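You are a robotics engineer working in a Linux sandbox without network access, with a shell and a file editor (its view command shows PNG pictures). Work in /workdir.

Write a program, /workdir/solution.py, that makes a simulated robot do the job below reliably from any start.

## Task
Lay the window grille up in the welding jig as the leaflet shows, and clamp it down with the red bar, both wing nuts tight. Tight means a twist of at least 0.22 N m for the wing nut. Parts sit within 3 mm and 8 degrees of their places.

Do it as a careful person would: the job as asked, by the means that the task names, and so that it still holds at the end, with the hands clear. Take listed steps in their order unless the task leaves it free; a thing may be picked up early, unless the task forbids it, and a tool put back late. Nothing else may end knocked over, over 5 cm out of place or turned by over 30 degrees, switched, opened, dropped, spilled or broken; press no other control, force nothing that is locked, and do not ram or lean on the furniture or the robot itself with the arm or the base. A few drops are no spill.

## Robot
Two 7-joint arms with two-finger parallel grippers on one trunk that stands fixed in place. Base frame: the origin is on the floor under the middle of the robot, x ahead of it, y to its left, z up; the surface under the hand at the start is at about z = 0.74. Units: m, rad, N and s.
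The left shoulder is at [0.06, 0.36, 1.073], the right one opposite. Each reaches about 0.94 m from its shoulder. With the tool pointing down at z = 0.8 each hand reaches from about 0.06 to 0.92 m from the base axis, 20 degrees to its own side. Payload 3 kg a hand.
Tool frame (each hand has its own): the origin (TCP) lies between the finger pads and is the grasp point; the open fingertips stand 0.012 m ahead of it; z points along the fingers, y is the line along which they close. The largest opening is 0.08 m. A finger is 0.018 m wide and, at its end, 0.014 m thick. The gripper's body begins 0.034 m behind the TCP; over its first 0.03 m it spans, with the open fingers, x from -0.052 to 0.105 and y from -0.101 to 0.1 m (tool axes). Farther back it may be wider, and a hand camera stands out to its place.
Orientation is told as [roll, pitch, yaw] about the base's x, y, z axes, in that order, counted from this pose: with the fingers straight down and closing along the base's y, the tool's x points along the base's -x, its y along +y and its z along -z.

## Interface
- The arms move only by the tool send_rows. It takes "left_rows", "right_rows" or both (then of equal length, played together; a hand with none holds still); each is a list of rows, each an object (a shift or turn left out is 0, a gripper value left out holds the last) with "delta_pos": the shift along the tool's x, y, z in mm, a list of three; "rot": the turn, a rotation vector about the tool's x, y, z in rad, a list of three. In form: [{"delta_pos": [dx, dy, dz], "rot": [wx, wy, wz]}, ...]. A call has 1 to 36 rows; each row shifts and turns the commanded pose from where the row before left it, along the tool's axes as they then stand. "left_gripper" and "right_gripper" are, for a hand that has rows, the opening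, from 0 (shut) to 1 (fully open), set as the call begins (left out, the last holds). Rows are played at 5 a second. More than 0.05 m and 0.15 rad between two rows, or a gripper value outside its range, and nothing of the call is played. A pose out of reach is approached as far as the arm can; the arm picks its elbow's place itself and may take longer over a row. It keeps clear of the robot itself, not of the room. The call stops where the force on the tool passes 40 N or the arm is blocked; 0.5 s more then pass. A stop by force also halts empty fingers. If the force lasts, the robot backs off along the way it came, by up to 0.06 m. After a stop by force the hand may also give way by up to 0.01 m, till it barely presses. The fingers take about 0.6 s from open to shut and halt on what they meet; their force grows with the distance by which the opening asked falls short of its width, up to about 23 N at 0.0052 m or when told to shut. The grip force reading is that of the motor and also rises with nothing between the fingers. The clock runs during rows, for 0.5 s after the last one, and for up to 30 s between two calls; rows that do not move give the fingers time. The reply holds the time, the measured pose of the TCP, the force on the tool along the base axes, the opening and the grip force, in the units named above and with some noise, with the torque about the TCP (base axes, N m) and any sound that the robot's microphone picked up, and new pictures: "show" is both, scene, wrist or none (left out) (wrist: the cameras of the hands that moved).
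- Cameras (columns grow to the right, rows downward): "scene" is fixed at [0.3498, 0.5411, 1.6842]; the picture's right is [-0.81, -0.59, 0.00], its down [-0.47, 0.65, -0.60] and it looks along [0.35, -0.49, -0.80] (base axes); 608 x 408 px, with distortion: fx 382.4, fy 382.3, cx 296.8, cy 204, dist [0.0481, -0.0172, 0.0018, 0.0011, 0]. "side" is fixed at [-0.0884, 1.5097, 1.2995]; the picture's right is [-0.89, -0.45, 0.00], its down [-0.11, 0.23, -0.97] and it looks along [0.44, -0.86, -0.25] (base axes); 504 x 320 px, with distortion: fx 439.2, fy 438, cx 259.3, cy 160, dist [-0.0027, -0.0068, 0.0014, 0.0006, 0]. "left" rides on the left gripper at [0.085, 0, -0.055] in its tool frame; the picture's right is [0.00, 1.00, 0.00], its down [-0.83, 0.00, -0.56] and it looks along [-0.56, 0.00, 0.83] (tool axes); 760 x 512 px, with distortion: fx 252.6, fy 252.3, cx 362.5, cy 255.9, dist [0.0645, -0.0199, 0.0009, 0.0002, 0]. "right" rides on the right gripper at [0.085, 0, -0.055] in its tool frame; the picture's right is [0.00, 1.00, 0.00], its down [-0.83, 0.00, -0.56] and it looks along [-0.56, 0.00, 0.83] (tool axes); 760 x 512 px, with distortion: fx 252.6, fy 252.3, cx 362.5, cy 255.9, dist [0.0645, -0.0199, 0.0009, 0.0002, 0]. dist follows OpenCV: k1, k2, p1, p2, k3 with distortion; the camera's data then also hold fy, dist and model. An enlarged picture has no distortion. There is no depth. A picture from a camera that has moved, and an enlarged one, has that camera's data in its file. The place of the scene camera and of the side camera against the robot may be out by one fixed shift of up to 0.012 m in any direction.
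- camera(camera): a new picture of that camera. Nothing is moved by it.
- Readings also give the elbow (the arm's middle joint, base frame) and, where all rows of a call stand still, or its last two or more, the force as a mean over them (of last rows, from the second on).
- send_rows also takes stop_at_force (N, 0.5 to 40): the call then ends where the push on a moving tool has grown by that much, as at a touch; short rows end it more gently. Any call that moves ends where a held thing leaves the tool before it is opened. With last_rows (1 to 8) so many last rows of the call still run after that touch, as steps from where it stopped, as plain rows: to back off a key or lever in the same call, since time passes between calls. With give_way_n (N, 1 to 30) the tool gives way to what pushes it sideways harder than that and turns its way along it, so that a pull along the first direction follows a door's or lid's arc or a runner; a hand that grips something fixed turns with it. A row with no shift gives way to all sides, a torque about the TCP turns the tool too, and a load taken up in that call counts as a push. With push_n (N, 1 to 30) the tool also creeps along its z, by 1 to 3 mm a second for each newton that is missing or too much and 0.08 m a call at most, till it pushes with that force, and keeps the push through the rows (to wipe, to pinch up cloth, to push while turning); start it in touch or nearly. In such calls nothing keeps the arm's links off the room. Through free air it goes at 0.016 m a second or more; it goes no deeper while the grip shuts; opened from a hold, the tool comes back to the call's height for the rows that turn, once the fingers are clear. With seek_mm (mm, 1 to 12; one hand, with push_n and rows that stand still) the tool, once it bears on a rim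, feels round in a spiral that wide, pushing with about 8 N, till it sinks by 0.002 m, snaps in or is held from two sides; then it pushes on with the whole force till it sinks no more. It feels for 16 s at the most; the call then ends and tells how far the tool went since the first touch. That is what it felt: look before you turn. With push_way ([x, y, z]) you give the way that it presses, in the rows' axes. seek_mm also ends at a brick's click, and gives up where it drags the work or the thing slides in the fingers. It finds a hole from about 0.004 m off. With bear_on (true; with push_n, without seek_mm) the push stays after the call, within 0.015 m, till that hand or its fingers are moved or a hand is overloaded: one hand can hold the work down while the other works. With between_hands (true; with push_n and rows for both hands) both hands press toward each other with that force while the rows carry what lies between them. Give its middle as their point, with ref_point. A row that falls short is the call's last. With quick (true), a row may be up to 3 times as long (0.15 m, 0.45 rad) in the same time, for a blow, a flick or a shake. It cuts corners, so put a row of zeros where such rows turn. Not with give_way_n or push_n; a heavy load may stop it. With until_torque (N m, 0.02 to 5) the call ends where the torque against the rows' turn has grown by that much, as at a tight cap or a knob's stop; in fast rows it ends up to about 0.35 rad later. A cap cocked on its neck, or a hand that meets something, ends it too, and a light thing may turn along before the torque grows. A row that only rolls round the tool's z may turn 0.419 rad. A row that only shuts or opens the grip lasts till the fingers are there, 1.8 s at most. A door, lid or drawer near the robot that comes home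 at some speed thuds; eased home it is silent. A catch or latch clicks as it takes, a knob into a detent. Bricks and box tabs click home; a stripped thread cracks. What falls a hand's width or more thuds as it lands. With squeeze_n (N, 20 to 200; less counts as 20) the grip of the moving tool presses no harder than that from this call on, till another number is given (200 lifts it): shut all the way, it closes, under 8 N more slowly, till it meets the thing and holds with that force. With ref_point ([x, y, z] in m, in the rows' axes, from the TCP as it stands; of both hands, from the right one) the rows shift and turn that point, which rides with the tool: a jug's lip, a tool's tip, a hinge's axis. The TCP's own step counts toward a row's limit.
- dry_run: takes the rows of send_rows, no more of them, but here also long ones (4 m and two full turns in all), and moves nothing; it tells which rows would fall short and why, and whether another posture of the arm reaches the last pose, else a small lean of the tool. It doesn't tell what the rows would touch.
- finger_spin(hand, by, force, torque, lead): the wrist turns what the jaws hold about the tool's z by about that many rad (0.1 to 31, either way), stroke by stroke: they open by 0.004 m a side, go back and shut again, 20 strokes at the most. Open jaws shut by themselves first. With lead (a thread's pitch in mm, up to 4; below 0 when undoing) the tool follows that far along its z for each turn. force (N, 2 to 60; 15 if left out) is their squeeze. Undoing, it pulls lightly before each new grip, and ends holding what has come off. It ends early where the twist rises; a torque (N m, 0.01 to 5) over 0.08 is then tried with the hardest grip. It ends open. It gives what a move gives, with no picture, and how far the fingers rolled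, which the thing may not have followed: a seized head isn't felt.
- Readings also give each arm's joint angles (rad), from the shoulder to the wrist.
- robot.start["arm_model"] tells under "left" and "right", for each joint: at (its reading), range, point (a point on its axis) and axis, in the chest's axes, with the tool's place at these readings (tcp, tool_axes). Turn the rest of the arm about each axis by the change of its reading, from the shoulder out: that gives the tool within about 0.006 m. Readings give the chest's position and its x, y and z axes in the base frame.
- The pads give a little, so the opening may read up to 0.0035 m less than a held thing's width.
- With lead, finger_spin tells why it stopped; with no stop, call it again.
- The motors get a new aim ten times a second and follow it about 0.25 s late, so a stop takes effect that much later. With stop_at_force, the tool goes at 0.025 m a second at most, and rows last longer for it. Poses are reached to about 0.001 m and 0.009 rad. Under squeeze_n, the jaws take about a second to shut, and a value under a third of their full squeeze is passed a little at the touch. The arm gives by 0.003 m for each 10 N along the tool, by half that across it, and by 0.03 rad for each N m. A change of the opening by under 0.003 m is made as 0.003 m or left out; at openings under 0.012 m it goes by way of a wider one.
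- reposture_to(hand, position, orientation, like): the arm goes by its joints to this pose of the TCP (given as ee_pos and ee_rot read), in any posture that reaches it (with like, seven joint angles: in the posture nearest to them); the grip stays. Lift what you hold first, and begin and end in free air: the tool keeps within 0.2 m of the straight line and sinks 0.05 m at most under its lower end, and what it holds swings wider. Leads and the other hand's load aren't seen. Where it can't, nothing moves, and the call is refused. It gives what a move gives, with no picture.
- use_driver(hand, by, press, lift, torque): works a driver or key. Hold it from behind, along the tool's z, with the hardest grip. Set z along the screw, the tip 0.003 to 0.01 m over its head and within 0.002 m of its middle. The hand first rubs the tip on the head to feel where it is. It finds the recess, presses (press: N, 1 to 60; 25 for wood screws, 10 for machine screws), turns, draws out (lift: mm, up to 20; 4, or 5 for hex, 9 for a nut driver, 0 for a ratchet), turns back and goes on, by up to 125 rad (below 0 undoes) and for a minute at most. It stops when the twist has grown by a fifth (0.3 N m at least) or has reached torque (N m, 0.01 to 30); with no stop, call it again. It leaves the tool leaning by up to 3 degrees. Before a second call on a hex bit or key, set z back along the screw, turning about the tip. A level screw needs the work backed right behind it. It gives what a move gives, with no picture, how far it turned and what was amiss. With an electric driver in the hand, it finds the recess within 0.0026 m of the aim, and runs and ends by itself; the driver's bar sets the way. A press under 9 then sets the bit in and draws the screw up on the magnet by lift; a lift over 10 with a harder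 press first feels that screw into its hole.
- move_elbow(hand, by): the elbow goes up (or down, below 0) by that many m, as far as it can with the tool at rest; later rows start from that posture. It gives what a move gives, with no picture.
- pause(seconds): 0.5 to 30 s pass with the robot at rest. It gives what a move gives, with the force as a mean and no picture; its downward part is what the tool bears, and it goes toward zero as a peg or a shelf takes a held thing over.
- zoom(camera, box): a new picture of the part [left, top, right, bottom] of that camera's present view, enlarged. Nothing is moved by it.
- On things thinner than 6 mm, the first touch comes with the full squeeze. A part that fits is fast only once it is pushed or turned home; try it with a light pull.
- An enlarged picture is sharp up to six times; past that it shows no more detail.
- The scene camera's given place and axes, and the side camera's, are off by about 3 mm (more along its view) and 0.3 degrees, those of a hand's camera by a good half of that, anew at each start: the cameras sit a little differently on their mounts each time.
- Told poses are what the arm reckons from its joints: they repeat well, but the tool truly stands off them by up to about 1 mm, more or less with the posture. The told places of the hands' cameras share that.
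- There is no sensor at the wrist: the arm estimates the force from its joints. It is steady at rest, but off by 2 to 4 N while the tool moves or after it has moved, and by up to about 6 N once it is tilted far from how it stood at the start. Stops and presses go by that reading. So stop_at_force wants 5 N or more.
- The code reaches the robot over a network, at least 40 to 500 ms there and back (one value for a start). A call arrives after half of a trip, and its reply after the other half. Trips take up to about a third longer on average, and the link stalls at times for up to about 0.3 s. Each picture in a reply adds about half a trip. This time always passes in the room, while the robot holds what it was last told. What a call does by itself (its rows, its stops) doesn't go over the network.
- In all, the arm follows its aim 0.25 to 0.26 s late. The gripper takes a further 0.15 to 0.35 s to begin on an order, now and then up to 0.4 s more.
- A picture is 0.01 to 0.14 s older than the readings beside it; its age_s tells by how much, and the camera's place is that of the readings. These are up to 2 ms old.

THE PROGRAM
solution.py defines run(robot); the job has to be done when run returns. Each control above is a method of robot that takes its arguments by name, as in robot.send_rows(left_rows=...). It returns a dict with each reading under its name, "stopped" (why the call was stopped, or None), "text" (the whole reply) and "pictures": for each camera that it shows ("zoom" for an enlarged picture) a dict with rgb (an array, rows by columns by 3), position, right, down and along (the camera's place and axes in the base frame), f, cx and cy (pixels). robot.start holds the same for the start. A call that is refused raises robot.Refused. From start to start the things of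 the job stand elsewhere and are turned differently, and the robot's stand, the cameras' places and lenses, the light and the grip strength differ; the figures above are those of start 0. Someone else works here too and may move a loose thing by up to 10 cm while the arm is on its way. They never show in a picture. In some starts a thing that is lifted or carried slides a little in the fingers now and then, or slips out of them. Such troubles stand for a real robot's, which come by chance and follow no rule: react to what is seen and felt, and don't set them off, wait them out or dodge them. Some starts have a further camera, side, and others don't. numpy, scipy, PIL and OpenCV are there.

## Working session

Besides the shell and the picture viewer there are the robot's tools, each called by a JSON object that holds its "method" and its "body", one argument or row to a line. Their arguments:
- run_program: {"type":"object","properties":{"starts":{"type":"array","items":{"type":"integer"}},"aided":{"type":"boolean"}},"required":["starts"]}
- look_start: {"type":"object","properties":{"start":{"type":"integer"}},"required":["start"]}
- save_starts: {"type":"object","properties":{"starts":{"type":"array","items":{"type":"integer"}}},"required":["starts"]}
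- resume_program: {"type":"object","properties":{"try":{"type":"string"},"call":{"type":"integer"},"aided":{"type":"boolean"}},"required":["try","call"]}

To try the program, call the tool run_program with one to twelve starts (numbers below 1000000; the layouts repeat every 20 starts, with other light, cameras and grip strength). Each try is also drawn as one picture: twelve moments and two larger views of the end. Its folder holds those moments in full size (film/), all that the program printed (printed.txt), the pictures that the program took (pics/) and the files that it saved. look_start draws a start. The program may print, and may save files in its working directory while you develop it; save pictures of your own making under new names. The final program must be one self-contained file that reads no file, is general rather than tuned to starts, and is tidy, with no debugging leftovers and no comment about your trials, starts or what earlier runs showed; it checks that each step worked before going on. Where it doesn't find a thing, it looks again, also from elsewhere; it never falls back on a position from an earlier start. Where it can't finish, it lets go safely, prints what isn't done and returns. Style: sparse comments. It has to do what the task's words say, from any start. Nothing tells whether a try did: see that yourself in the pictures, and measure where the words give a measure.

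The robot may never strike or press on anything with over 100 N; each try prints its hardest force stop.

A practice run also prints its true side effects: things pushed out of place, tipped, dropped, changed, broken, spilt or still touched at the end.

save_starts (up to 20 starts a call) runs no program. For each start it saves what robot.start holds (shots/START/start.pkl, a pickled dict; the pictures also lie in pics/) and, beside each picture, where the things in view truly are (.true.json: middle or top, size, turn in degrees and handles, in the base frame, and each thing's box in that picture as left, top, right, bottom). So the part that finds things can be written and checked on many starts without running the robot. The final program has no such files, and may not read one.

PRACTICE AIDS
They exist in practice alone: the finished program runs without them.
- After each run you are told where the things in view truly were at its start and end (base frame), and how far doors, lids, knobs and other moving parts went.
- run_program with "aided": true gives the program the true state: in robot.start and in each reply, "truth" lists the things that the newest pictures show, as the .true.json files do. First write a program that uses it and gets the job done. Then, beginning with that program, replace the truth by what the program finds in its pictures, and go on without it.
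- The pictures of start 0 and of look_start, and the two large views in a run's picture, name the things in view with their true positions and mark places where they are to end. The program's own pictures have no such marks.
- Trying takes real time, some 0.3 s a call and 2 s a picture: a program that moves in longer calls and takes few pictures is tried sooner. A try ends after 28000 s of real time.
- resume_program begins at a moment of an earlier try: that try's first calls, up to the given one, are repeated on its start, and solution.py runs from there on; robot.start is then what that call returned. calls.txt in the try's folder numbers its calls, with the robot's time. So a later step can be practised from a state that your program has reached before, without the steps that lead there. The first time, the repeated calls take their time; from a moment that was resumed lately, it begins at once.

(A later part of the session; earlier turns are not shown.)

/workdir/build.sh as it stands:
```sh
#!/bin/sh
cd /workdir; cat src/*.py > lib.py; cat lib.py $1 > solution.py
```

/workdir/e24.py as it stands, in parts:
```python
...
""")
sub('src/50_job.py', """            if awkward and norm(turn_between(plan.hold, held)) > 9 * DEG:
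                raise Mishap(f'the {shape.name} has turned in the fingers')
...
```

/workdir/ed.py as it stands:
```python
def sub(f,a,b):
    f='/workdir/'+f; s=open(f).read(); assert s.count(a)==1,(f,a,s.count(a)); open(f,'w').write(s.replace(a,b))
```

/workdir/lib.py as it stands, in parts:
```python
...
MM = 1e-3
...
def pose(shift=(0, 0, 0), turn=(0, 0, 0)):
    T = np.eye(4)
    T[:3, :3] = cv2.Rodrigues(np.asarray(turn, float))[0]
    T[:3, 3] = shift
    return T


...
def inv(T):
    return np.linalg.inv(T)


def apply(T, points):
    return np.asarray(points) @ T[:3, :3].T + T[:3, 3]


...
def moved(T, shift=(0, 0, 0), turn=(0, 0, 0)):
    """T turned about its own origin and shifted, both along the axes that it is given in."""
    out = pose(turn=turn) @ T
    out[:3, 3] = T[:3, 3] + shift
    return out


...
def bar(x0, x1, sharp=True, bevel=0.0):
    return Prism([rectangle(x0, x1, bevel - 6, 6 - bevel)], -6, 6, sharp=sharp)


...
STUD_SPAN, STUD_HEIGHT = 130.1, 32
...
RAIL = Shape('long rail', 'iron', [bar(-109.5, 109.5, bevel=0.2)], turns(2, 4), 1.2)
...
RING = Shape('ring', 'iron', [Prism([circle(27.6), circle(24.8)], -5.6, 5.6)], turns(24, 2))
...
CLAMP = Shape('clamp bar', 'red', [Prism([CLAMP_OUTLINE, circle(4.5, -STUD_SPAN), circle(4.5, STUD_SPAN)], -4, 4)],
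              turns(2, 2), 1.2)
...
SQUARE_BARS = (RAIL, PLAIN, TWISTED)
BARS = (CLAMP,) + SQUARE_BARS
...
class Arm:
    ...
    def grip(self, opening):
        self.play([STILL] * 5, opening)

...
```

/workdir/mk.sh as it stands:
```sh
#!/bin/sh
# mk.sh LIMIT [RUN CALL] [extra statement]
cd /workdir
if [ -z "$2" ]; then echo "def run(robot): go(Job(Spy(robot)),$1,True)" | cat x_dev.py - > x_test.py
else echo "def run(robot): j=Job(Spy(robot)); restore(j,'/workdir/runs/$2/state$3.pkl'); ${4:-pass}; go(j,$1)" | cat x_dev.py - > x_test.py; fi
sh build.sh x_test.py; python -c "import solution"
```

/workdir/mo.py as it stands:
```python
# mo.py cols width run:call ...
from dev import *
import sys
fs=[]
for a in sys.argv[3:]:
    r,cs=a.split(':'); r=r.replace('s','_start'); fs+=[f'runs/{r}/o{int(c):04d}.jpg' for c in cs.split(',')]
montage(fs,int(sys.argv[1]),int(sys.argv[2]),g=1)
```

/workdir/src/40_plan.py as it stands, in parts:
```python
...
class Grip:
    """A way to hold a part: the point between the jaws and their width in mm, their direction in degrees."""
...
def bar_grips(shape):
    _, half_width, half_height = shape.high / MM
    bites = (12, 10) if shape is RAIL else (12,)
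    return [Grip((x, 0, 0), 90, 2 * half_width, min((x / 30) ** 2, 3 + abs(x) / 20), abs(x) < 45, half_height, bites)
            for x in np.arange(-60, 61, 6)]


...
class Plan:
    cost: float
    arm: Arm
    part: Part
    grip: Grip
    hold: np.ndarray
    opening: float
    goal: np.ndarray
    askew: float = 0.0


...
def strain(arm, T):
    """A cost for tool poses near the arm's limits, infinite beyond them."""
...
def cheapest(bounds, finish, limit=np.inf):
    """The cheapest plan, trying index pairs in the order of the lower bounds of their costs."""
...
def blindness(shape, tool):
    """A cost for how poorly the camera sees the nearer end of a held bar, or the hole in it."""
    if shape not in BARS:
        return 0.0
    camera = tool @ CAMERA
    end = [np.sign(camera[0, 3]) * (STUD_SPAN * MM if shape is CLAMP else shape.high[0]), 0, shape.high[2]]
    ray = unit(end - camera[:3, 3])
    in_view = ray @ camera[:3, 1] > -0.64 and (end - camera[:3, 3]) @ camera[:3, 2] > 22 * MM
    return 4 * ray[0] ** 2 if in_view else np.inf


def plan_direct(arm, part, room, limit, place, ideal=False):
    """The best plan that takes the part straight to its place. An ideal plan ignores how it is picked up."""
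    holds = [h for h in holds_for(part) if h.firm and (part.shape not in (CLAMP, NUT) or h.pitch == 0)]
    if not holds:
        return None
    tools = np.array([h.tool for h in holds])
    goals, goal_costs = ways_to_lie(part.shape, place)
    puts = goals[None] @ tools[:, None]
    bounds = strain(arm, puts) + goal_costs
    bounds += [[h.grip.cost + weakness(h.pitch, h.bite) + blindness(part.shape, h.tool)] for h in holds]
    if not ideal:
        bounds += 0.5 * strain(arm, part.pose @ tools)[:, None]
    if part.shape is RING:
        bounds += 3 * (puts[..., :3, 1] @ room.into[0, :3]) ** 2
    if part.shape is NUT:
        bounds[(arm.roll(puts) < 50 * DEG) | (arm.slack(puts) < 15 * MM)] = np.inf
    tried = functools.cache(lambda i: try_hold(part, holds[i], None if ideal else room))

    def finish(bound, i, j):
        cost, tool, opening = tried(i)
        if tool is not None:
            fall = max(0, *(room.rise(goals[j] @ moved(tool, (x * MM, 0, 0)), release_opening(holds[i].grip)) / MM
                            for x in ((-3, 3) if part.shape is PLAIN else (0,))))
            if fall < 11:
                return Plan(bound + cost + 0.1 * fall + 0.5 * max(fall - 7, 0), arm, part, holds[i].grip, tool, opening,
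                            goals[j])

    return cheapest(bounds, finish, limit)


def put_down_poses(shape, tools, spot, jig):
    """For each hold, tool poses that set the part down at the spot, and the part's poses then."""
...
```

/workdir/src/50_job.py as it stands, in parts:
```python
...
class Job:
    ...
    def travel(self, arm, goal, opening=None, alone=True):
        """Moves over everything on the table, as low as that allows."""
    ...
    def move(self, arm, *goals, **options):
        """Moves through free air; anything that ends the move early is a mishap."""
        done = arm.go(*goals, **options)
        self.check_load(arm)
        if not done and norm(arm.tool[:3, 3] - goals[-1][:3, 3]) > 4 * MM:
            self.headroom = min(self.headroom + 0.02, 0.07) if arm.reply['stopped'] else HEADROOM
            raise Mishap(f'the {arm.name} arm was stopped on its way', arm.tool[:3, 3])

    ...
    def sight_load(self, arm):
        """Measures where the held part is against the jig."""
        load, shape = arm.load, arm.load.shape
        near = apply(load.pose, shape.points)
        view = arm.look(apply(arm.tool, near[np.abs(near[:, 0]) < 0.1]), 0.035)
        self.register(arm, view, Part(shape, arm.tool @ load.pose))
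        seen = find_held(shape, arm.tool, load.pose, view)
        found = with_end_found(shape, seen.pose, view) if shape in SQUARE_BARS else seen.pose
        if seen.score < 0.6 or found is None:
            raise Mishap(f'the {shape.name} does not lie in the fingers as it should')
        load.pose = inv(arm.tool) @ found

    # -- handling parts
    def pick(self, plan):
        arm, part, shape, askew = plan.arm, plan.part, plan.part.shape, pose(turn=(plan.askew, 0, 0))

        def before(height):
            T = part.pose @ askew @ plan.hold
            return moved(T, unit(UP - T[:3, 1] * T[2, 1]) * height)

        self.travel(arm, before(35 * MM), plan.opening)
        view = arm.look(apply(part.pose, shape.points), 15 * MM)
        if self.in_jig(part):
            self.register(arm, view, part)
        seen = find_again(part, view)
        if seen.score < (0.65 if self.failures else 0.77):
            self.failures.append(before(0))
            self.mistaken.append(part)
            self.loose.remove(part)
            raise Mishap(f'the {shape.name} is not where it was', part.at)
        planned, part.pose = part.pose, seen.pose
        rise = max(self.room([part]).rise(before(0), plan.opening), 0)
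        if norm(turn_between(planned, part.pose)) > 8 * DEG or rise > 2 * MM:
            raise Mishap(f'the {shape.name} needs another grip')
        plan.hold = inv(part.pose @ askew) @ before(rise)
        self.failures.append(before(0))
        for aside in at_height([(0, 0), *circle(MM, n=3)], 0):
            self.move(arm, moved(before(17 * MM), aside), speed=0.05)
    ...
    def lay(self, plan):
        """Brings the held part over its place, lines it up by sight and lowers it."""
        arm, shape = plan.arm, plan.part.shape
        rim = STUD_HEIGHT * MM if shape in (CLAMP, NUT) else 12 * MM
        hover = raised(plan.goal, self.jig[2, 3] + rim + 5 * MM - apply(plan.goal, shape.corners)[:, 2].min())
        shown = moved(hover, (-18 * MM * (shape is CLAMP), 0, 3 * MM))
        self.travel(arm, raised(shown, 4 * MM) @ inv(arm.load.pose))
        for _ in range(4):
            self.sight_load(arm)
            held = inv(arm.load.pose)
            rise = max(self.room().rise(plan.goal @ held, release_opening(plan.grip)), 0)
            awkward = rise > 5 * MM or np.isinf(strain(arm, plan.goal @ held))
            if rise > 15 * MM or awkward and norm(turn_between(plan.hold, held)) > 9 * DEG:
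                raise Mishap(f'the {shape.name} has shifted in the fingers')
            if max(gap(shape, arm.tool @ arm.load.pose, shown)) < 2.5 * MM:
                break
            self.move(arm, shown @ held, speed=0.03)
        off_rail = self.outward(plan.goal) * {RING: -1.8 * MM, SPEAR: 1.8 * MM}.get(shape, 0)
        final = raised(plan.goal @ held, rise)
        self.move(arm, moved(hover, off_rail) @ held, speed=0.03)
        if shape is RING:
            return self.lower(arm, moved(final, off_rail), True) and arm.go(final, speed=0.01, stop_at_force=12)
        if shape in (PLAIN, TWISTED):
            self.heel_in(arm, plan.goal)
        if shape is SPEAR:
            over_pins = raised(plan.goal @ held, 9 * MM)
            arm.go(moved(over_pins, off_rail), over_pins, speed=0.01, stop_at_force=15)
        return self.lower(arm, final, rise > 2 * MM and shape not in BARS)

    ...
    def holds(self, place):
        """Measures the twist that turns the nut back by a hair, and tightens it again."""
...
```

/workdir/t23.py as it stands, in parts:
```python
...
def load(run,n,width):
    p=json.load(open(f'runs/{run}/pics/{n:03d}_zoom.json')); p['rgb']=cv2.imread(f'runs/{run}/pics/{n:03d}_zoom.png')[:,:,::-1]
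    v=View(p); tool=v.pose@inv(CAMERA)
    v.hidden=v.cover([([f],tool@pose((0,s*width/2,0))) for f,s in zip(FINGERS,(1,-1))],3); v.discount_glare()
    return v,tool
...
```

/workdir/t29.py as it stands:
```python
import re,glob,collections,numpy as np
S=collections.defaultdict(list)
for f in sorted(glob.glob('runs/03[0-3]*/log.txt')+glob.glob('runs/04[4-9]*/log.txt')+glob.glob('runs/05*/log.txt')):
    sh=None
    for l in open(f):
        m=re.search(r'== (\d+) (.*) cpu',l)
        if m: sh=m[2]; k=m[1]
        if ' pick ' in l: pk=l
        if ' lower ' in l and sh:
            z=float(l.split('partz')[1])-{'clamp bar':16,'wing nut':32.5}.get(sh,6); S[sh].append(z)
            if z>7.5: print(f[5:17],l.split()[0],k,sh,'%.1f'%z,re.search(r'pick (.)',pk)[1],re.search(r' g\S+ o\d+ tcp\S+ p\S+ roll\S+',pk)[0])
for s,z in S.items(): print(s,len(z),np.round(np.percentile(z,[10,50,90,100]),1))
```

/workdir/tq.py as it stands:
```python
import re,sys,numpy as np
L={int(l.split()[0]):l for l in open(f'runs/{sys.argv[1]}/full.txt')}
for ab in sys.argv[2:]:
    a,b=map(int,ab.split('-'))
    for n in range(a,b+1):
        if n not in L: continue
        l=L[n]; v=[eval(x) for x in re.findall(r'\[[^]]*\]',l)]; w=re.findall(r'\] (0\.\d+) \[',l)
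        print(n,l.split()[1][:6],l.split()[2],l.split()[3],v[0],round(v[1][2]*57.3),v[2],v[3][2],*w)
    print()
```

```bash
cd /workdir
mkdir -p bak/src050; cp src/*.py bak/src050/; awk '/== 15 clamp/{exit} 1' runs/050_start201/log.txt | grep -E "==|pick|track|again;|trying|lower" | cut -c1-150 | head -60; grep -n "def slid" -A16 src/25_detect.py; grep -n "DRAWING" -B1 -A4 src/2*.py src/10_shapes.py | head -40; grep -n "blindness\|STUD_SPAN" src/*.py
```

```text
#17 == 0 long rail cpu20 mem420
  #17 pick l c1.1 at[675.4 400.1 754.5] t0 g-18/90/12 o24 tcp9 p5 roll0 sl57 to [746.7  73.7]
  #26 track 0.95 [-0.2 -0.3  0.4][0.9 2.  0.3]
  #26 track 0.96 [0. 0. 0.][ 0.  -0.   0.1]
  #28 track 0.97 [-0.2 -0.4  0.5][0.9 2.1 0.1]
  #28 track 0.92 [ 0. -0.  0.][ 0. -0.  0.]
  #30 lower True [0.3 0.3 0.3][-0.  -0.1  0.2] F[-0.7, 1.1, -2.6] w11.8 partz 11.2
  #34 track 0.94 [ 0.1  0.2 -0. ][ 0.  -0.  -0.1]
  #34 track 0.60 [ 2.1  2.8 -4.5][ 0.8 12.7  0.1]
#34 == 1 long rail cpu23 mem420
  #34 pick l c1.1 at[675.5 436.3 754.8] t0 g-18/90/12 o24 tcp8 p5 roll0 sl217 to [565.7  73.7]
  #42 track 0.99 [-0.2 -0.5  1.3][0.2 2.4 0.1]
  #42 track 0.96 [ 0.1 -0.1  0. ][0.  0.  0.1]
  #44 track 0.93 [-0.4 -0.3 -3.3][ 3.7  2.  -0. ]
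  #44 track 0.91 [-0.  -0.1  0. ][ 0. -0.  0.]
  #46 lower True [ 0.4 -0.   0.7][-0.1  0.1 -0.2] F[-1.7, -0.5, -1.5] w11.8 partz 12.7
  #50 track 0.97 [ 0.4 -0.3 -0. ][ 0.  -0.   0.2]
  #50 track 0.68 [ 2.3  3.1 -4.5][ 0.7 12.6  0.3]
#50 == 2 plain bar cpu26 mem420
  #50 pick l c0.8 at[675.4 327.4 754.7] t0 g-18/90/12 o24 tcp8 p-0 roll0 sl102 to [656.2 -29.8]
  #58 track 0.90 [-0.5 -0.2 -2.2][-1.1  1.1  0. ]
  #58 track 0.92 [-0.6 -0.1 -0. ][-0.  -0.   0.1]
  #60 track 0.91 [-0.1 -0.2 -1.5][-1.1  0.8 -0.1]
  #60 track 0.89 [-0.1  0.   0. ][-0. -0.  0.]
  #63 lower True [ 0.1 -0.1  0. ][-0.  -0.1 -0.2] F[-0.5, -0.8, -2.0] w11.8 partz 6.0
  #67 track 0.97 [-0.  -0.3 -0. ][-0.   0.  -0.2]
  #67 track 0.72 [-0.1 -2.2 -4.5][13.3 -1.  -0.1]
#67 == 3 plain bar cpu29 mem420
  #67 pick l c0.8 at[675.4 364.1 754.6] t0 g-18/90/12 o24 tcp8 p-0 roll0 sl192 to [656.2 177.2]
  #75 track 0.96 [-0.  -0.  -0.1][-0.2  0.   0. ]
  #75 track 0.96 [-0.1  0.   0. ][-0.  -0.   0.1]
  #77 track 0.93 [-0.2  0.  -1.3][-0.7  0.8  0. ]
  #77 track 0.99 [-0.2  0.   0. ][-0. -0.  0.]
  #80 lower True [0.3 0.5 0.4][ 0.1 -0.3  0.1] F[-2.4, 0.1, -1.8] w11.8 partz 6.4
  #84 track 0.96 [0.7 0.5 0. ][-0.  -0.  -0.1]
  #84 track 0.68 [-0.6 -0.6 -3. ][13.1  0.  -0.5]
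#84 == 4 twisted bar cpu31 mem420
  #84 pick l c0.0 at[675.2 291.9 755. ] t0 g0/90/12 o24 tcp7 p-0 roll0 sl122 to [656.2  39.2]
  #92 track 0.92 [-0.1  0.1 -1.5][ 0.   0.9 -0.1]
  #92 track 0.86 [-1.5  0.   0. ][-0.  -0.  -0.1]
  #94 track 0.89 [-1.1 -0.  -1.7][ 0.   1.2 -0. ]
  #94 track 0.92 [-1.2  0.   0. ][-0. -0.  0.]
  #97 lower True [ 0.4 -0.2  0.7][-0.1 -0.3 -0.1] F[-2.8, 2.5, 0.4] w11.8 partz 6.7
  #101 track 0.84 [ 0.5 -0.2  0. ][-0.  -0.  -0.2]
  #101 track 0.62 [ 0.9 -2.  -4.5][12.6 -1.1  0. ]
#101 == 5 twisted bar cpu33 mem426
  #101 pick l c0.0 at[675.2 256.  754.9] t0 g0/90/12 o24 tcp8 p-0 roll0 sl152 to [656.2 108.2]
  #109 track 0.90 [-1.3  0.1 -1.5][0.  1.4 0.1]
  #109 track 0.91 [-1.2  0.   0. ][0. 0. 0.]
  #111 track 0.85 [-1.4 -0.  -1.6][-0.   1.5  0. ]
  #111 track 0.89 [-1.3  0.   0. ][ 0. -0.  0.]
  #114 lower True [0.3 0.2 0.6][ 0.  -0.1 -0.1] F[-1.4, 1.2, -1.3] w11.8 partz 6.6
  #118 track 0.85 [0.6 0.2 0. ][-0. -0. -0.]
  #118 track 0.67 [-0.5 -1.7 -4.5][12.8 -1.   0.1]
#118 == 6 scroll cpu35 mem426
  #118 pick r c0.9 at[ 772.1 -222.1  754.9] t0 g0/0/16 o19 tcp8 p-0 roll0 sl61 to [698.4   4.7]
  #127 track 0.95 [0.  0.  0.3][ 0.1  0.  -0.2]
  #127 track 0.95 [0.  0.  0.3][ 0.1  0.  -0.2]
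  #127 track 0.95 [0.  0.  0.3][ 0.1  0.  -0.2]
  #129 track 0.94 [-0. -0.  0.][-0.1 -0.  -0. ]
253:def slid(shape, T, view, edges):
254-    """A bar shifted along its length to where its ends match."""
255-    return best_of(shape, T @ nudges((20 * MM, 67), *[(0, 1)] * 5), view, edges) if shape in BARS else T
256-
257-
258-def track(shape, poses, view, sigma):
259-    """Fits a part from the best of these poses."""
260-    edges = edge_maps(view, round(0.6 * MM * view.scale(poses[len(poses) // 2, :3, 3])))
261-    return fit(shape, slid(shape, best_of(shape, poses, view, edges), view, edges), [view], sigma, (1.5, 0.8, 0.5))
262-
263-
264-def find_again(part, view):
265-    """Fits a loose part in a close view. If it fits badly, it may lean otherwise or lie higher than it seemed."""
266-    shape, level = part.shape, tilt_of(part.pose) < DEG
267-    spin = (2 * MM / shape.radius, 5)
268-    steps = nudges((5 * MM, 11), (5 * MM, 11), (0, 1) if level else (2 * MM, 3), (0, 1), (0, 1), spin)
269-    seen = track(shape, about(part.pose, steps), view, (3, 3, 0.5, 0.02, 0.02, 5) if level else (3, 3, 1, 4, 4, 5))
src/25_detect.py-494-               for turn in (0, np.pi) for k in (1, depth)]
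src/25_detect.py:495:    return max((fit(DRAWING, T, [view], (10, 10, 10, 0.01, 0.01, 3), (5, 2.5, 1.2, 0.7)) for T in guesses),
src/25_detect.py-496-               key=lambda result: result.score)
--
src/10_shapes.py-305-
src/10_shapes.py:306:DRAWING = jig_marks()
src/10_shapes.py:248:STUD_SPAN, STUD_HEIGHT = 130.1, 32
src/10_shapes.py:258:CLAMP = Shape('clamp bar', 'red', [Prism([CLAMP_OUTLINE, circle(4.5, -STUD_SPAN), circle(4.5, STUD_SPAN)], -4, 4)],
src/10_shapes.py:276:    (NUT, [(0, -STUD_SPAN, 26, 0), (0, STUD_SPAN, 26, 0)]),
src/10_shapes.py:283:STUDS = MM * np.array([(0, -STUD_SPAN), (0, STUD_SPAN)])
src/40_plan.py:209:def blindness(shape, tool):
src/40_plan.py:214:    end = [np.sign(camera[0, 3]) * (STUD_SPAN * MM if shape is CLAMP else shape.high[0]), 0, shape.high[2]]
src/40_plan.py:229:    bounds += [[h.grip.cost + weakness(h.pitch, h.bite) + blindness(part.shape, h.tool)] for h in holds]
```

```bash
cd /workdir; for s in 206 216 209 213; do echo "-- $s"; grep -E "trying|! \[" runs/050_start$s/log.txt | grep -v "touch\|torque" | cut -c1-150; done; python t29.py | tail -22; grep -h "grasp_force" -r runs/050_start201/*.txt | head -2
```

```text
-- 206
the clamp bar is not where it was; trying again
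-- 216
the ring needs another grip; trying again
    #226 ! ['stopped in row 7 (right hand): the held thing left the tool']
the ring slipped out of the fingers; trying again
the ring is not where it was; trying again
    #258 ! ['stopped in row 14 (right hand): the held thing left the tool']
the ring slipped out of the fingers; trying again
the ring needs another grip; trying again
the ring needs another grip; trying again
-- 209
    #38 ! ['stopped in row 4 (right hand): the held thing left the tool']
the long rail slipped out of the fingers; trying again
the scroll does not sit in its place; trying again
the clamp bar does not lie in the fingers as it should; trying again
-- 213
the spear tip needs another grip; trying again
the wing nut needs another grip; trying again
048_start162 #32 0 long rail 7.7 l  g-24/90/12 o24 tcp9 p-10 roll5
048_start186 #30 0 long rail 7.6 l  g-24/90/12 o24 tcp9 p-10 roll12
048_start186 #63 2 plain bar 26.5 l  g-12/90/12 o24 tcp9 p-5 roll5
048_start186 #115 3 plain bar 8.4 l  g-18/90/12 o24 tcp9 p10 roll0
048_start189 #43 0 long rail 8.5 r  g-24/90/12 o24 tcp9 p-15 roll12
048_start196 #32 0 long rail 8.3 l  g-24/90/12 o24 tcp9 p-10 roll13
048_start196 #67 2 plain bar 26.7 l  g-12/90/12 o24 tcp9 p-5 roll5
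050_start201 #169 8 scroll 7.9 r  g0/90/52 o64 tcp13 p-10 roll0
050_start201 #553 15 clamp bar 17.2 l  g42/90/22 o34 tcp10 p-0 roll0
050_start206 #30 0 long rail 9.0 l  g-24/90/12 o24 tcp10 p-15 roll12
050_start206 #233 10 ring 8.5 r  g0/160/56 o68 tcp14 p-20 roll0
050_start213 #30 0 long rail 8.2 l  g18/90/12 o24 tcp10 p-15 roll5
050_start216 #30 0 long rail 8.4 l  g-24/90/12 o24 tcp9 p-10 roll13
long rail 81 [5.1 6.3 8.  9. ]
plain bar 81 [-0.2  0.2  4.6 26.9]
twisted bar 78 [-0.   0.3  0.8  3.7]
scroll 181 [-0.1  0.6  9.9 11.3]
ring 75 [6.  6.8 7.3 9. ]
diamond 35 [5.6 6.2 6.7 7.6]
spear tip 78 [ 0.   1.4  8.4 25.4]
clamp bar 37 [ 0.2  0.6  2.4 17.2]
wing nut 69 [0.4 1.1 1.9 5.2]
```

```bash
cd /workdir; cat > e25.py <<'EOF'
from ed import sub
P='src/40_plan.py'; J='src/50_job.py'
sub(P, """    bites = (12, 10) if shape is RAIL else (12,)
    return [Grip((x, 0, 0), 90, 2 * half_width, min((x / 30) ** 2, 3 + abs(x) / 20), abs(x) < 45, half_height, bites)
            for x in np.arange(-60, 61, 6)]
""", """    bites, balanced = (12, 10) if shape is RAIL else (12,), 10 if shape is CLAMP else 45
    return [Grip((x, 0, 0), 90, 2 * half_width, min((x / 30) ** 2, 3 + abs(x) / 20), abs(x) < balanced, half_height,
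                 bites) for x in np.arange(-60, 61, 6)]
""")
sub(P, """    askew: float = 0.0
""", """    peek: float = 0.0
    askew: float = 0.0
""")
sub(P, '''nearer end of a held bar, or the hole in it."""
    if shape not in BARS:''', '''nearer end of a held square bar."""
    if shape not in SQUARE_BARS:''')
sub(P, """    end = [np.sign(camera[0, 3]) * (STUD_SPAN * MM if shape is CLAMP else shape.high[0]), 0, shape.high[2]]
""", """    end = shape.high * [np.sign(camera[0, 3]), 0, 1]
""")
sub(P, """    if part.shape is RING:
        bounds += 3""", """    # From a grip on the clamp's middle, the hand has to step ahead for its camera to see a hole or a stud.
    peek = 42 * MM * (part.shape is CLAMP)
    if peek:
        ahead = tools @ pose((peek, 0, 0))
        bounds += 0.5 * (strain(arm, goals[None] @ ahead[:, None]) + strain(arm, part.pose @ ahead)[:, None])
    if part.shape is RING:
        bounds += 3""")
sub(P, """                            goals[j])

    return cheapest(bounds, finish, limit)


def put_down""", """                            goals[j], peek)

    return cheapest(bounds, finish, limit)


def put_down""")
sub(J, """        self.travel(arm, before(35 * MM), plan.opening)
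""", """        self.travel(arm, before(35 * MM) @ pose((plan.peek, 0, 0)), plan.opening)
""")
sub(J, """        self.failures.append(before(0))
        for aside in""", """        self.failures.append(before(0))
        if plan.peek:
            self.move(arm, before(35 * MM), speed=0.05)
        for aside in""")
sub(J, """        load.pose = inv(arm.tool) @ found
""", """        if shape is CLAMP:
            # The holes are out of sight now, so along the bar the measure from before the grip holds.
            found = found @ pose((apply(inv(found) @ arm.tool, load.at)[0], 0, 0))
        load.pose = inv(arm.tool) @ found
""")
sub(J, """        shown = moved(hover, (-18 * MM * (shape is CLAMP), 0, 3 * MM))
""", """        shown = moved(hover, (plan.goal @ plan.hold)[:3, 0] * plan.peek + (-18 * MM * (shape is CLAMP), 0, 3 * MM))
""")
EOF
python e25.py; awk 'length>120{print FILENAME": "FNR}' src/*.py; grep -n "def at" -B3 -A3 src/*.py | head -20; sed -n '/^def plan_direct/,/^def put_down_poses/p' src/40_plan.py; ls runs/050_start201/state*
```

```text
src/10_shapes.py-106-    return here[straight], unit(after - before)[straight]
src/10_shapes.py-107-
src/10_shapes.py-108-
src/10_shapes.py:109:def at_height(points, z):
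src/10_shapes.py-110-    return np.c_[points, np.full(len(points), z)]
src/10_shapes.py-111-
src/10_shapes.py-112-
--
src/25_detect.py-13-    view: View = None
src/25_detect.py-14-
src/25_detect.py-15-    @property
src/25_detect.py:16:    def at(self):
src/25_detect.py-17-        return self.pose[:3, 3]
src/25_detect.py-18-
src/25_detect.py-19-    @property
--
src/30_arm.py-37-        self.points, self.limits = np.add(model['point'], chest), np.array(model['range'])
src/30_arm.py-38-        self.tool = pose(np.add(model['tcp'], chest), Rotation.from_matrix(model['tool_axes']).inv().as_rotvec())
src/30_arm.py-39-
src/30_arm.py:40:    def at(self, angles):
def plan_direct(arm, part, room, limit, place, ideal=False):
    """The best plan that takes the part straight to its place. An ideal plan ignores how it is picked up."""
    holds = [h for h in holds_for(part) if h.firm and (part.shape not in (CLAMP, NUT) or h.pitch == 0)]
    if not holds:
        return None
    tools = np.array([h.tool for h in holds])
    goals, goal_costs = ways_to_lie(part.shape, place)
    puts = goals[None] @ tools[:, None]
    bounds = strain(arm, puts) + goal_costs
    bounds += [[h.grip.cost + weakness(h.pitch, h.bite) + blindness(part.shape, h.tool)] for h in holds]
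    if not ideal:
        bounds += 0.5 * strain(arm, part.pose @ tools)[:, None]
    # From a grip on the clamp's middle, the hand has to step ahead for its camera to see a hole or a stud.
    peek = 42 * MM * (part.shape is CLAMP)
    if peek:
        ahead = tools @ pose((peek, 0, 0))
        bounds += 0.5 * (strain(arm, goals[None] @ ahead[:, None]) + strain(arm, part.pose @ ahead)[:, None])
    if part.shape is RING:
        bounds += 3 * (puts[..., :3, 1] @ room.into[0, :3]) ** 2
    if part.shape is NUT:
        bounds[(arm.roll(puts) < 50 * DEG) | (arm.slack(puts) < 15 * MM)] = np.inf
    tried = functools.cache(lambda i: try_hold(part, holds[i], None if ideal else room))

    def finish(bound, i, j):
        cost, tool, opening = tried(i)
        if tool is not None:
            fall = max(0, *(room.rise(goals[j] @ moved(tool, (x * MM, 0, 0)), release_opening(holds[i].grip)) / MM
                            for x in ((-3, 3) if part.shape is PLAIN else (0,))))
            if fall < 11:
                return Plan(bound + cost + 0.1 * fall + 0.5 * max(fall - 7, 0), arm, part, holds[i].grip, tool, opening,
                            goals[j], peek)

    return cheapest(bounds, finish, limit)


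def put_down_poses(shape, tools, spot, jig):
runs/050_start201/state101.pkl
runs/050_start201/state118.pkl
runs/050_start201/state135.pkl
runs/050_start201/state155.pkl
runs/050_start201/state17.pkl
runs/050_start201/state173.pkl
runs/050_start201/state189.pkl
runs/050_start201/state217.pkl
runs/050_start201/state236.pkl
runs/050_start201/state255.pkl
runs/050_start201/state275.pkl
runs/050_start201/state307.pkl
runs/050_start201/state34.pkl
runs/050_start201/state50.pkl
runs/050_start201/state583.pkl
runs/050_start201/state67.pkl
runs/050_start201/state84.pkl
```

```bash
cd /workdir; sh mk.sh 40 050_start201 307; tail -1 x_test.py
```

```text
def run(robot): j=Job(Spy(robot)); restore(j,'/workdir/runs/050_start201/state307.pkl'); pass; go(j,40)
```

{"method": "resume_program", "body": {
  "try": "050_start201",
  "call": 307
}}

```text
start 201: the program ran to its end; ended at 1435 s after 173 calls; force stops 0; side effects: none; picture: runs/051_start201/film.png
truly, at the start (base frame, m): long rail middle [0.675, 0.401, 0.756], turned -90.0 degrees; long rail middle [0.675, 0.437, 0.756], turned -90.0 degrees; plain bar middle [0.675, 0.329, 0.756], turned -90.0 degrees; plain bar middle [0.675, 0.365, 0.756], turned -90.0 degrees; twisted bar middle [0.675, 0.257, 0.756], turned -90.0 degrees; twisted bar middle [0.675, 0.293, 0.756], turned -90.0 degrees; iron scroll middle [0.773, -0.135, 0.756], turned -90.0 degrees; iron scroll middle [0.773, -0.221, 0.756], turned -90.0 degrees; iron scroll middle [0.754, -0.331, 0.756], turned -163.0 degrees; iron scroll middle [0.659, -0.135, 0.756], turned -90.0 degrees; iron ring middle [0.673, -0.221, 0.756], turned -90.0 degrees; iron ring middle [0.673, -0.307, 0.756], turned -90.0 degrees; brass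 diamond middle [0.527, -0.12, 0.756], turned 11.0 degrees; brass spear tip middle [0.567, -0.329, 0.756], turned -112.0 degrees; brass spear tip middle [0.421, -0.255, 0.746], turned -20.0 degrees; clamp bar middle [0.675, 0.477, 0.754], turned -90.0 degrees
truly, at the end (base frame, m): long rail middle [0.747, 0.075, 0.762], turned 180.0 degrees; long rail middle [0.566, 0.075, 0.762], turned 180.0 degrees; plain bar middle [0.657, -0.029, 0.762], turned -90.0 degrees; plain bar middle [0.657, 0.179, 0.762], turned -90.0 degrees; twisted bar middle [0.657, 0.11, 0.762], turned -90.0 degrees; twisted bar middle [0.657, 0.04, 0.762], turned -90.0 degrees; iron scroll middle [0.698, 0.144, 0.762], turned -90.0 degrees; iron scroll middle [0.699, 0.006, 0.762], turned 90.0 degrees; iron scroll middle [0.614, 0.005, 0.762], turned 90.0 degrees; iron scroll middle [0.615, 0.144, 0.762], turned -90.0 degrees; iron ring middle [0.6, 0.074, 0.762], turned -168.0 degrees; iron ring middle [0.713, 0.075, 0.762], turned -127.0 degrees; brass diamond middle [0.657, 0.075, 0.762], turned 90.0 degrees; brass spear tip middle [0.774, 0.041, 0.762], turned -90.0 degrees; brass spear tip middle [0.773, 0.11, 0.762], turned -90.0 degrees; clamp bar middle [0.657, 0.075, 0.772], turned -180.0 degrees
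the right wing nut holds 0.62 N m
the left wing nut holds 0.79 N m
DONE 480 mishaps 0 elbow 0.148 cpu 25
```

```bash
cd /workdir; head -30 runs/051_start201/log.txt | cut -c1-200; ls runs/051_start201/*.jpg | head -8
```

```text
  #311 review 15
#311 == 15 clamp bar cpu2 mem367
  #311 pick l c0.5 at[675.3 475.9 752.7] t0 g0/90/22 o34 tcp10 p0 roll0 sl140 to [656.2  73.7]
  #313 again 0.98 [0.7 0.3 0.2][ 0.  -0.  -0.1] 
  #317 grip 21.9
  #320 track 0.98 [  0.1 -19.2   0.6][-0.3  0.  -0. ]
  #320 track 0.98 [ 0.1 -6.1  0. ][-0. -0.  0.]
  #322 track 1.00 [-0.   8.   0.1][-0.2 -0.  -0. ]
  #322 track 1.00 [ 0.  -6.1  0. ][-0. -0. -0.]
    #324 ! ['stopped in row 14 (left hand): touch']
  #326 lower True [-0.5  0.2  0.6][-0.1 -0.1  0. ] F[-1.0, 0.2, -3.3] w21.9 partz 16.6
  #330 track 0.88 [0.5 0.3 0. ][-0.  -0.   0.1]
  #330 track 0.75 [-0.2 -0.2 -6. ][-0.3  8.3  0.3]
  #330 inspect 0.7 0.88 [0.5 0.3 0. ][-0.  -0.   0.1] 
#330 == 16 wing nut cpu4 mem367
  #330 pick r c3.8 at[ 502.6 -341.1  746.7] t19 g0/0/40 o52 tcp16 p-8 roll18 sl290 to [438.7  -6.3]
  #333 again 0.96 [-0.9  0.5  1.7][ 0.3  0.1 -0.4] 
  #336 grip 38.7
  #343 observe wi87 wi86/t123
  #343 pick r c0.0 at[439.1  -7.6 744.3] t0 g0/0/40 o52 tcp13 p-0 roll0 sl135 to [656.2 -56.4]
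  #345 again 0.90 [0.3 0.9 1.2][-0.  0.  0.] 
  #348 grip 39.4
  #351 track 0.96 [-0.1  0.   0.2][-0.1 -0.1  0. ]
  #351 track 0.97 [ 0.1 -0.1  0.4][-0.1 -0.   0. ]
  #351 track 0.96 [-0.1  0.   0.2][-0.1 -0.1  0. ]
  #353 track 0.95 [ 0. -0. -0.][ 0.  -0.1 -0.1]
  #353 track 0.95 [ 0. -0. -0.][ 0.  -0.1 -0.1]
  #353 track 0.95 [ 0. -0. -0.][ 0.  -0.1 -0.1]
    #355 ! ['stopped in row 7 (right hand): touch']
  #355 lower True [0.1 0.  2.1][ 0.1 -0.1 -0.2] F[-1.2, -0.7, 1.5] w39.4 partz 34.6
runs/051_start201/o0313.jpg
runs/051_start201/o0320.jpg
runs/051_start201/o0322.jpg
runs/051_start201/o0330.jpg
runs/051_start201/o0333.jpg
runs/051_start201/o0343.jpg
runs/051_start201/o0345.jpg
runs/051_start201/o0351.jpg
```

```bash
cd /workdir; for f in runs/033*/log.txt runs/04[4-9]*/log.txt runs/050*/log.txt; do echo -n "$(basename $(dirname $f)):$(awk '/== 15 clamp/{f=1;next} /== 16/{f=0} f' $f | awk '/lower/{exit} /touch/{n++} END{print n+0}') "; done; echo; python tq.py 051_start201 313-327; python mo.py 3 520 051s201:313,320,322; for s in 206 216 209 213; do grep "== 15" runs/050_start$s/log.txt; done; grep "== 15" runs/048*/log.txt
```

```text
033_start133:0 033_start134:1 033_start135:1 033_start136:0 033_start137:0 033_start139:0 033_start142:1 044_start143:0 044_start146:0 044_start149:0 044_start150:0 044_start152:1 044_start158:0 045_start149:1 047_start166:0 047_start176:1 048_start161:0 048_start162:0 048_start167:0 048_start186:1 048_start189:0 048_start196:1 049_start161:0 050_start201:7 050_start206:0 050_start209:0 050_start213:0 050_start216:1 
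314 send_r l 754.0 [0.6756, 0.4776, 0.7989] 0 [-0.2, 1.5, -1.4] 0.21 0.0342
315 send_r l 756.0 [0.6755, 0.4773, 0.7809] 0 [1.1, -0.7, -0.7] 0.38 0.0342
316 send_r l 758.2 [0.6755, 0.4771, 0.7638] 0 [-0.1, 2.1, 0.0] 0.08 0.0342
317 send_r l 760.5 [0.6755, 0.4771, 0.764] 0 [-0.5, 2.2, 0.9] 0.1 0.0219
318 send_r l 762.4 [0.6756, 0.4772, 0.7779] 0 [-0.2, -0.2, -5.8] 0.06 0.0219
319 send_r l 768.2 [0.6401, 0.1154, 0.8136] -90 [-2.3, 1.5, -3.6] 0.24 0.0219
321 send_r l 770.6 [0.6393, 0.1163, 0.8097] -90 [-2.0, 1.5, -4.1] 0.21 0.0219
323 send_r l 774.5 [0.6576, 0.0745, 0.8061] -90 [-1.0, 0.2, -4.4] 0.27 0.0219
324 send_r l 778.2 [0.6578, 0.0743, 0.7874] -90 [-1.5, 1.1, -3.1] 0.16 0.0219
325 send_r l 782.0 [0.6567, 0.0751, 0.7868] -90 [-0.3, 0.1, -3.2] 0.32 0.0219
326 send_r l 784.2 [0.6564, 0.0752, 0.7823] -90 [-1.0, 0.2, -3.3] 0.34 0.0219
327 send_r l 786.5 [0.6566, 0.0751, 0.7819] -90 [-0.8, 1.2, 0.7] 0.35 0.0259

#339 == 15 clamp bar cpu66 mem417
#367 == 15 clamp bar cpu77 mem432
#402 == 15 clamp bar cpu107 mem462
#306 == 15 clamp bar cpu71 mem443
runs/048_start161/log.txt:#327 == 15 clamp bar cpu58 mem428
runs/048_start162/log.txt:#327 == 15 clamp bar cpu82 mem440
runs/048_start167/log.txt:#329 == 15 clamp bar cpu61 mem428
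runs/048_start186/log.txt:#431 == 15 clamp bar cpu81 mem483
runs/048_start189/log.txt:#369 == 15 clamp bar cpu77 mem474
runs/048_start196/log.txt:#427 == 15 clamp bar cpu81 mem443
```

View /workdir/v/a.png

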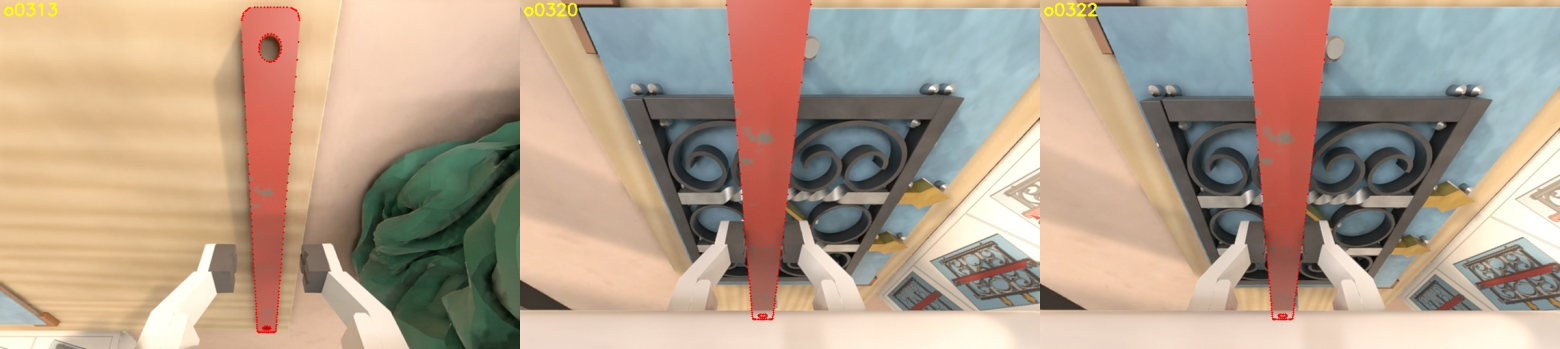

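```bash
cd /workdir; sh mk.sh 40; mkdir -p bak/src051; cp src/*.py bak/src051/; du -sh runs; df -h /workdir | tail -1
```

```text
11G	runs
/dev/vda        252G   13G   69G  16% /
```

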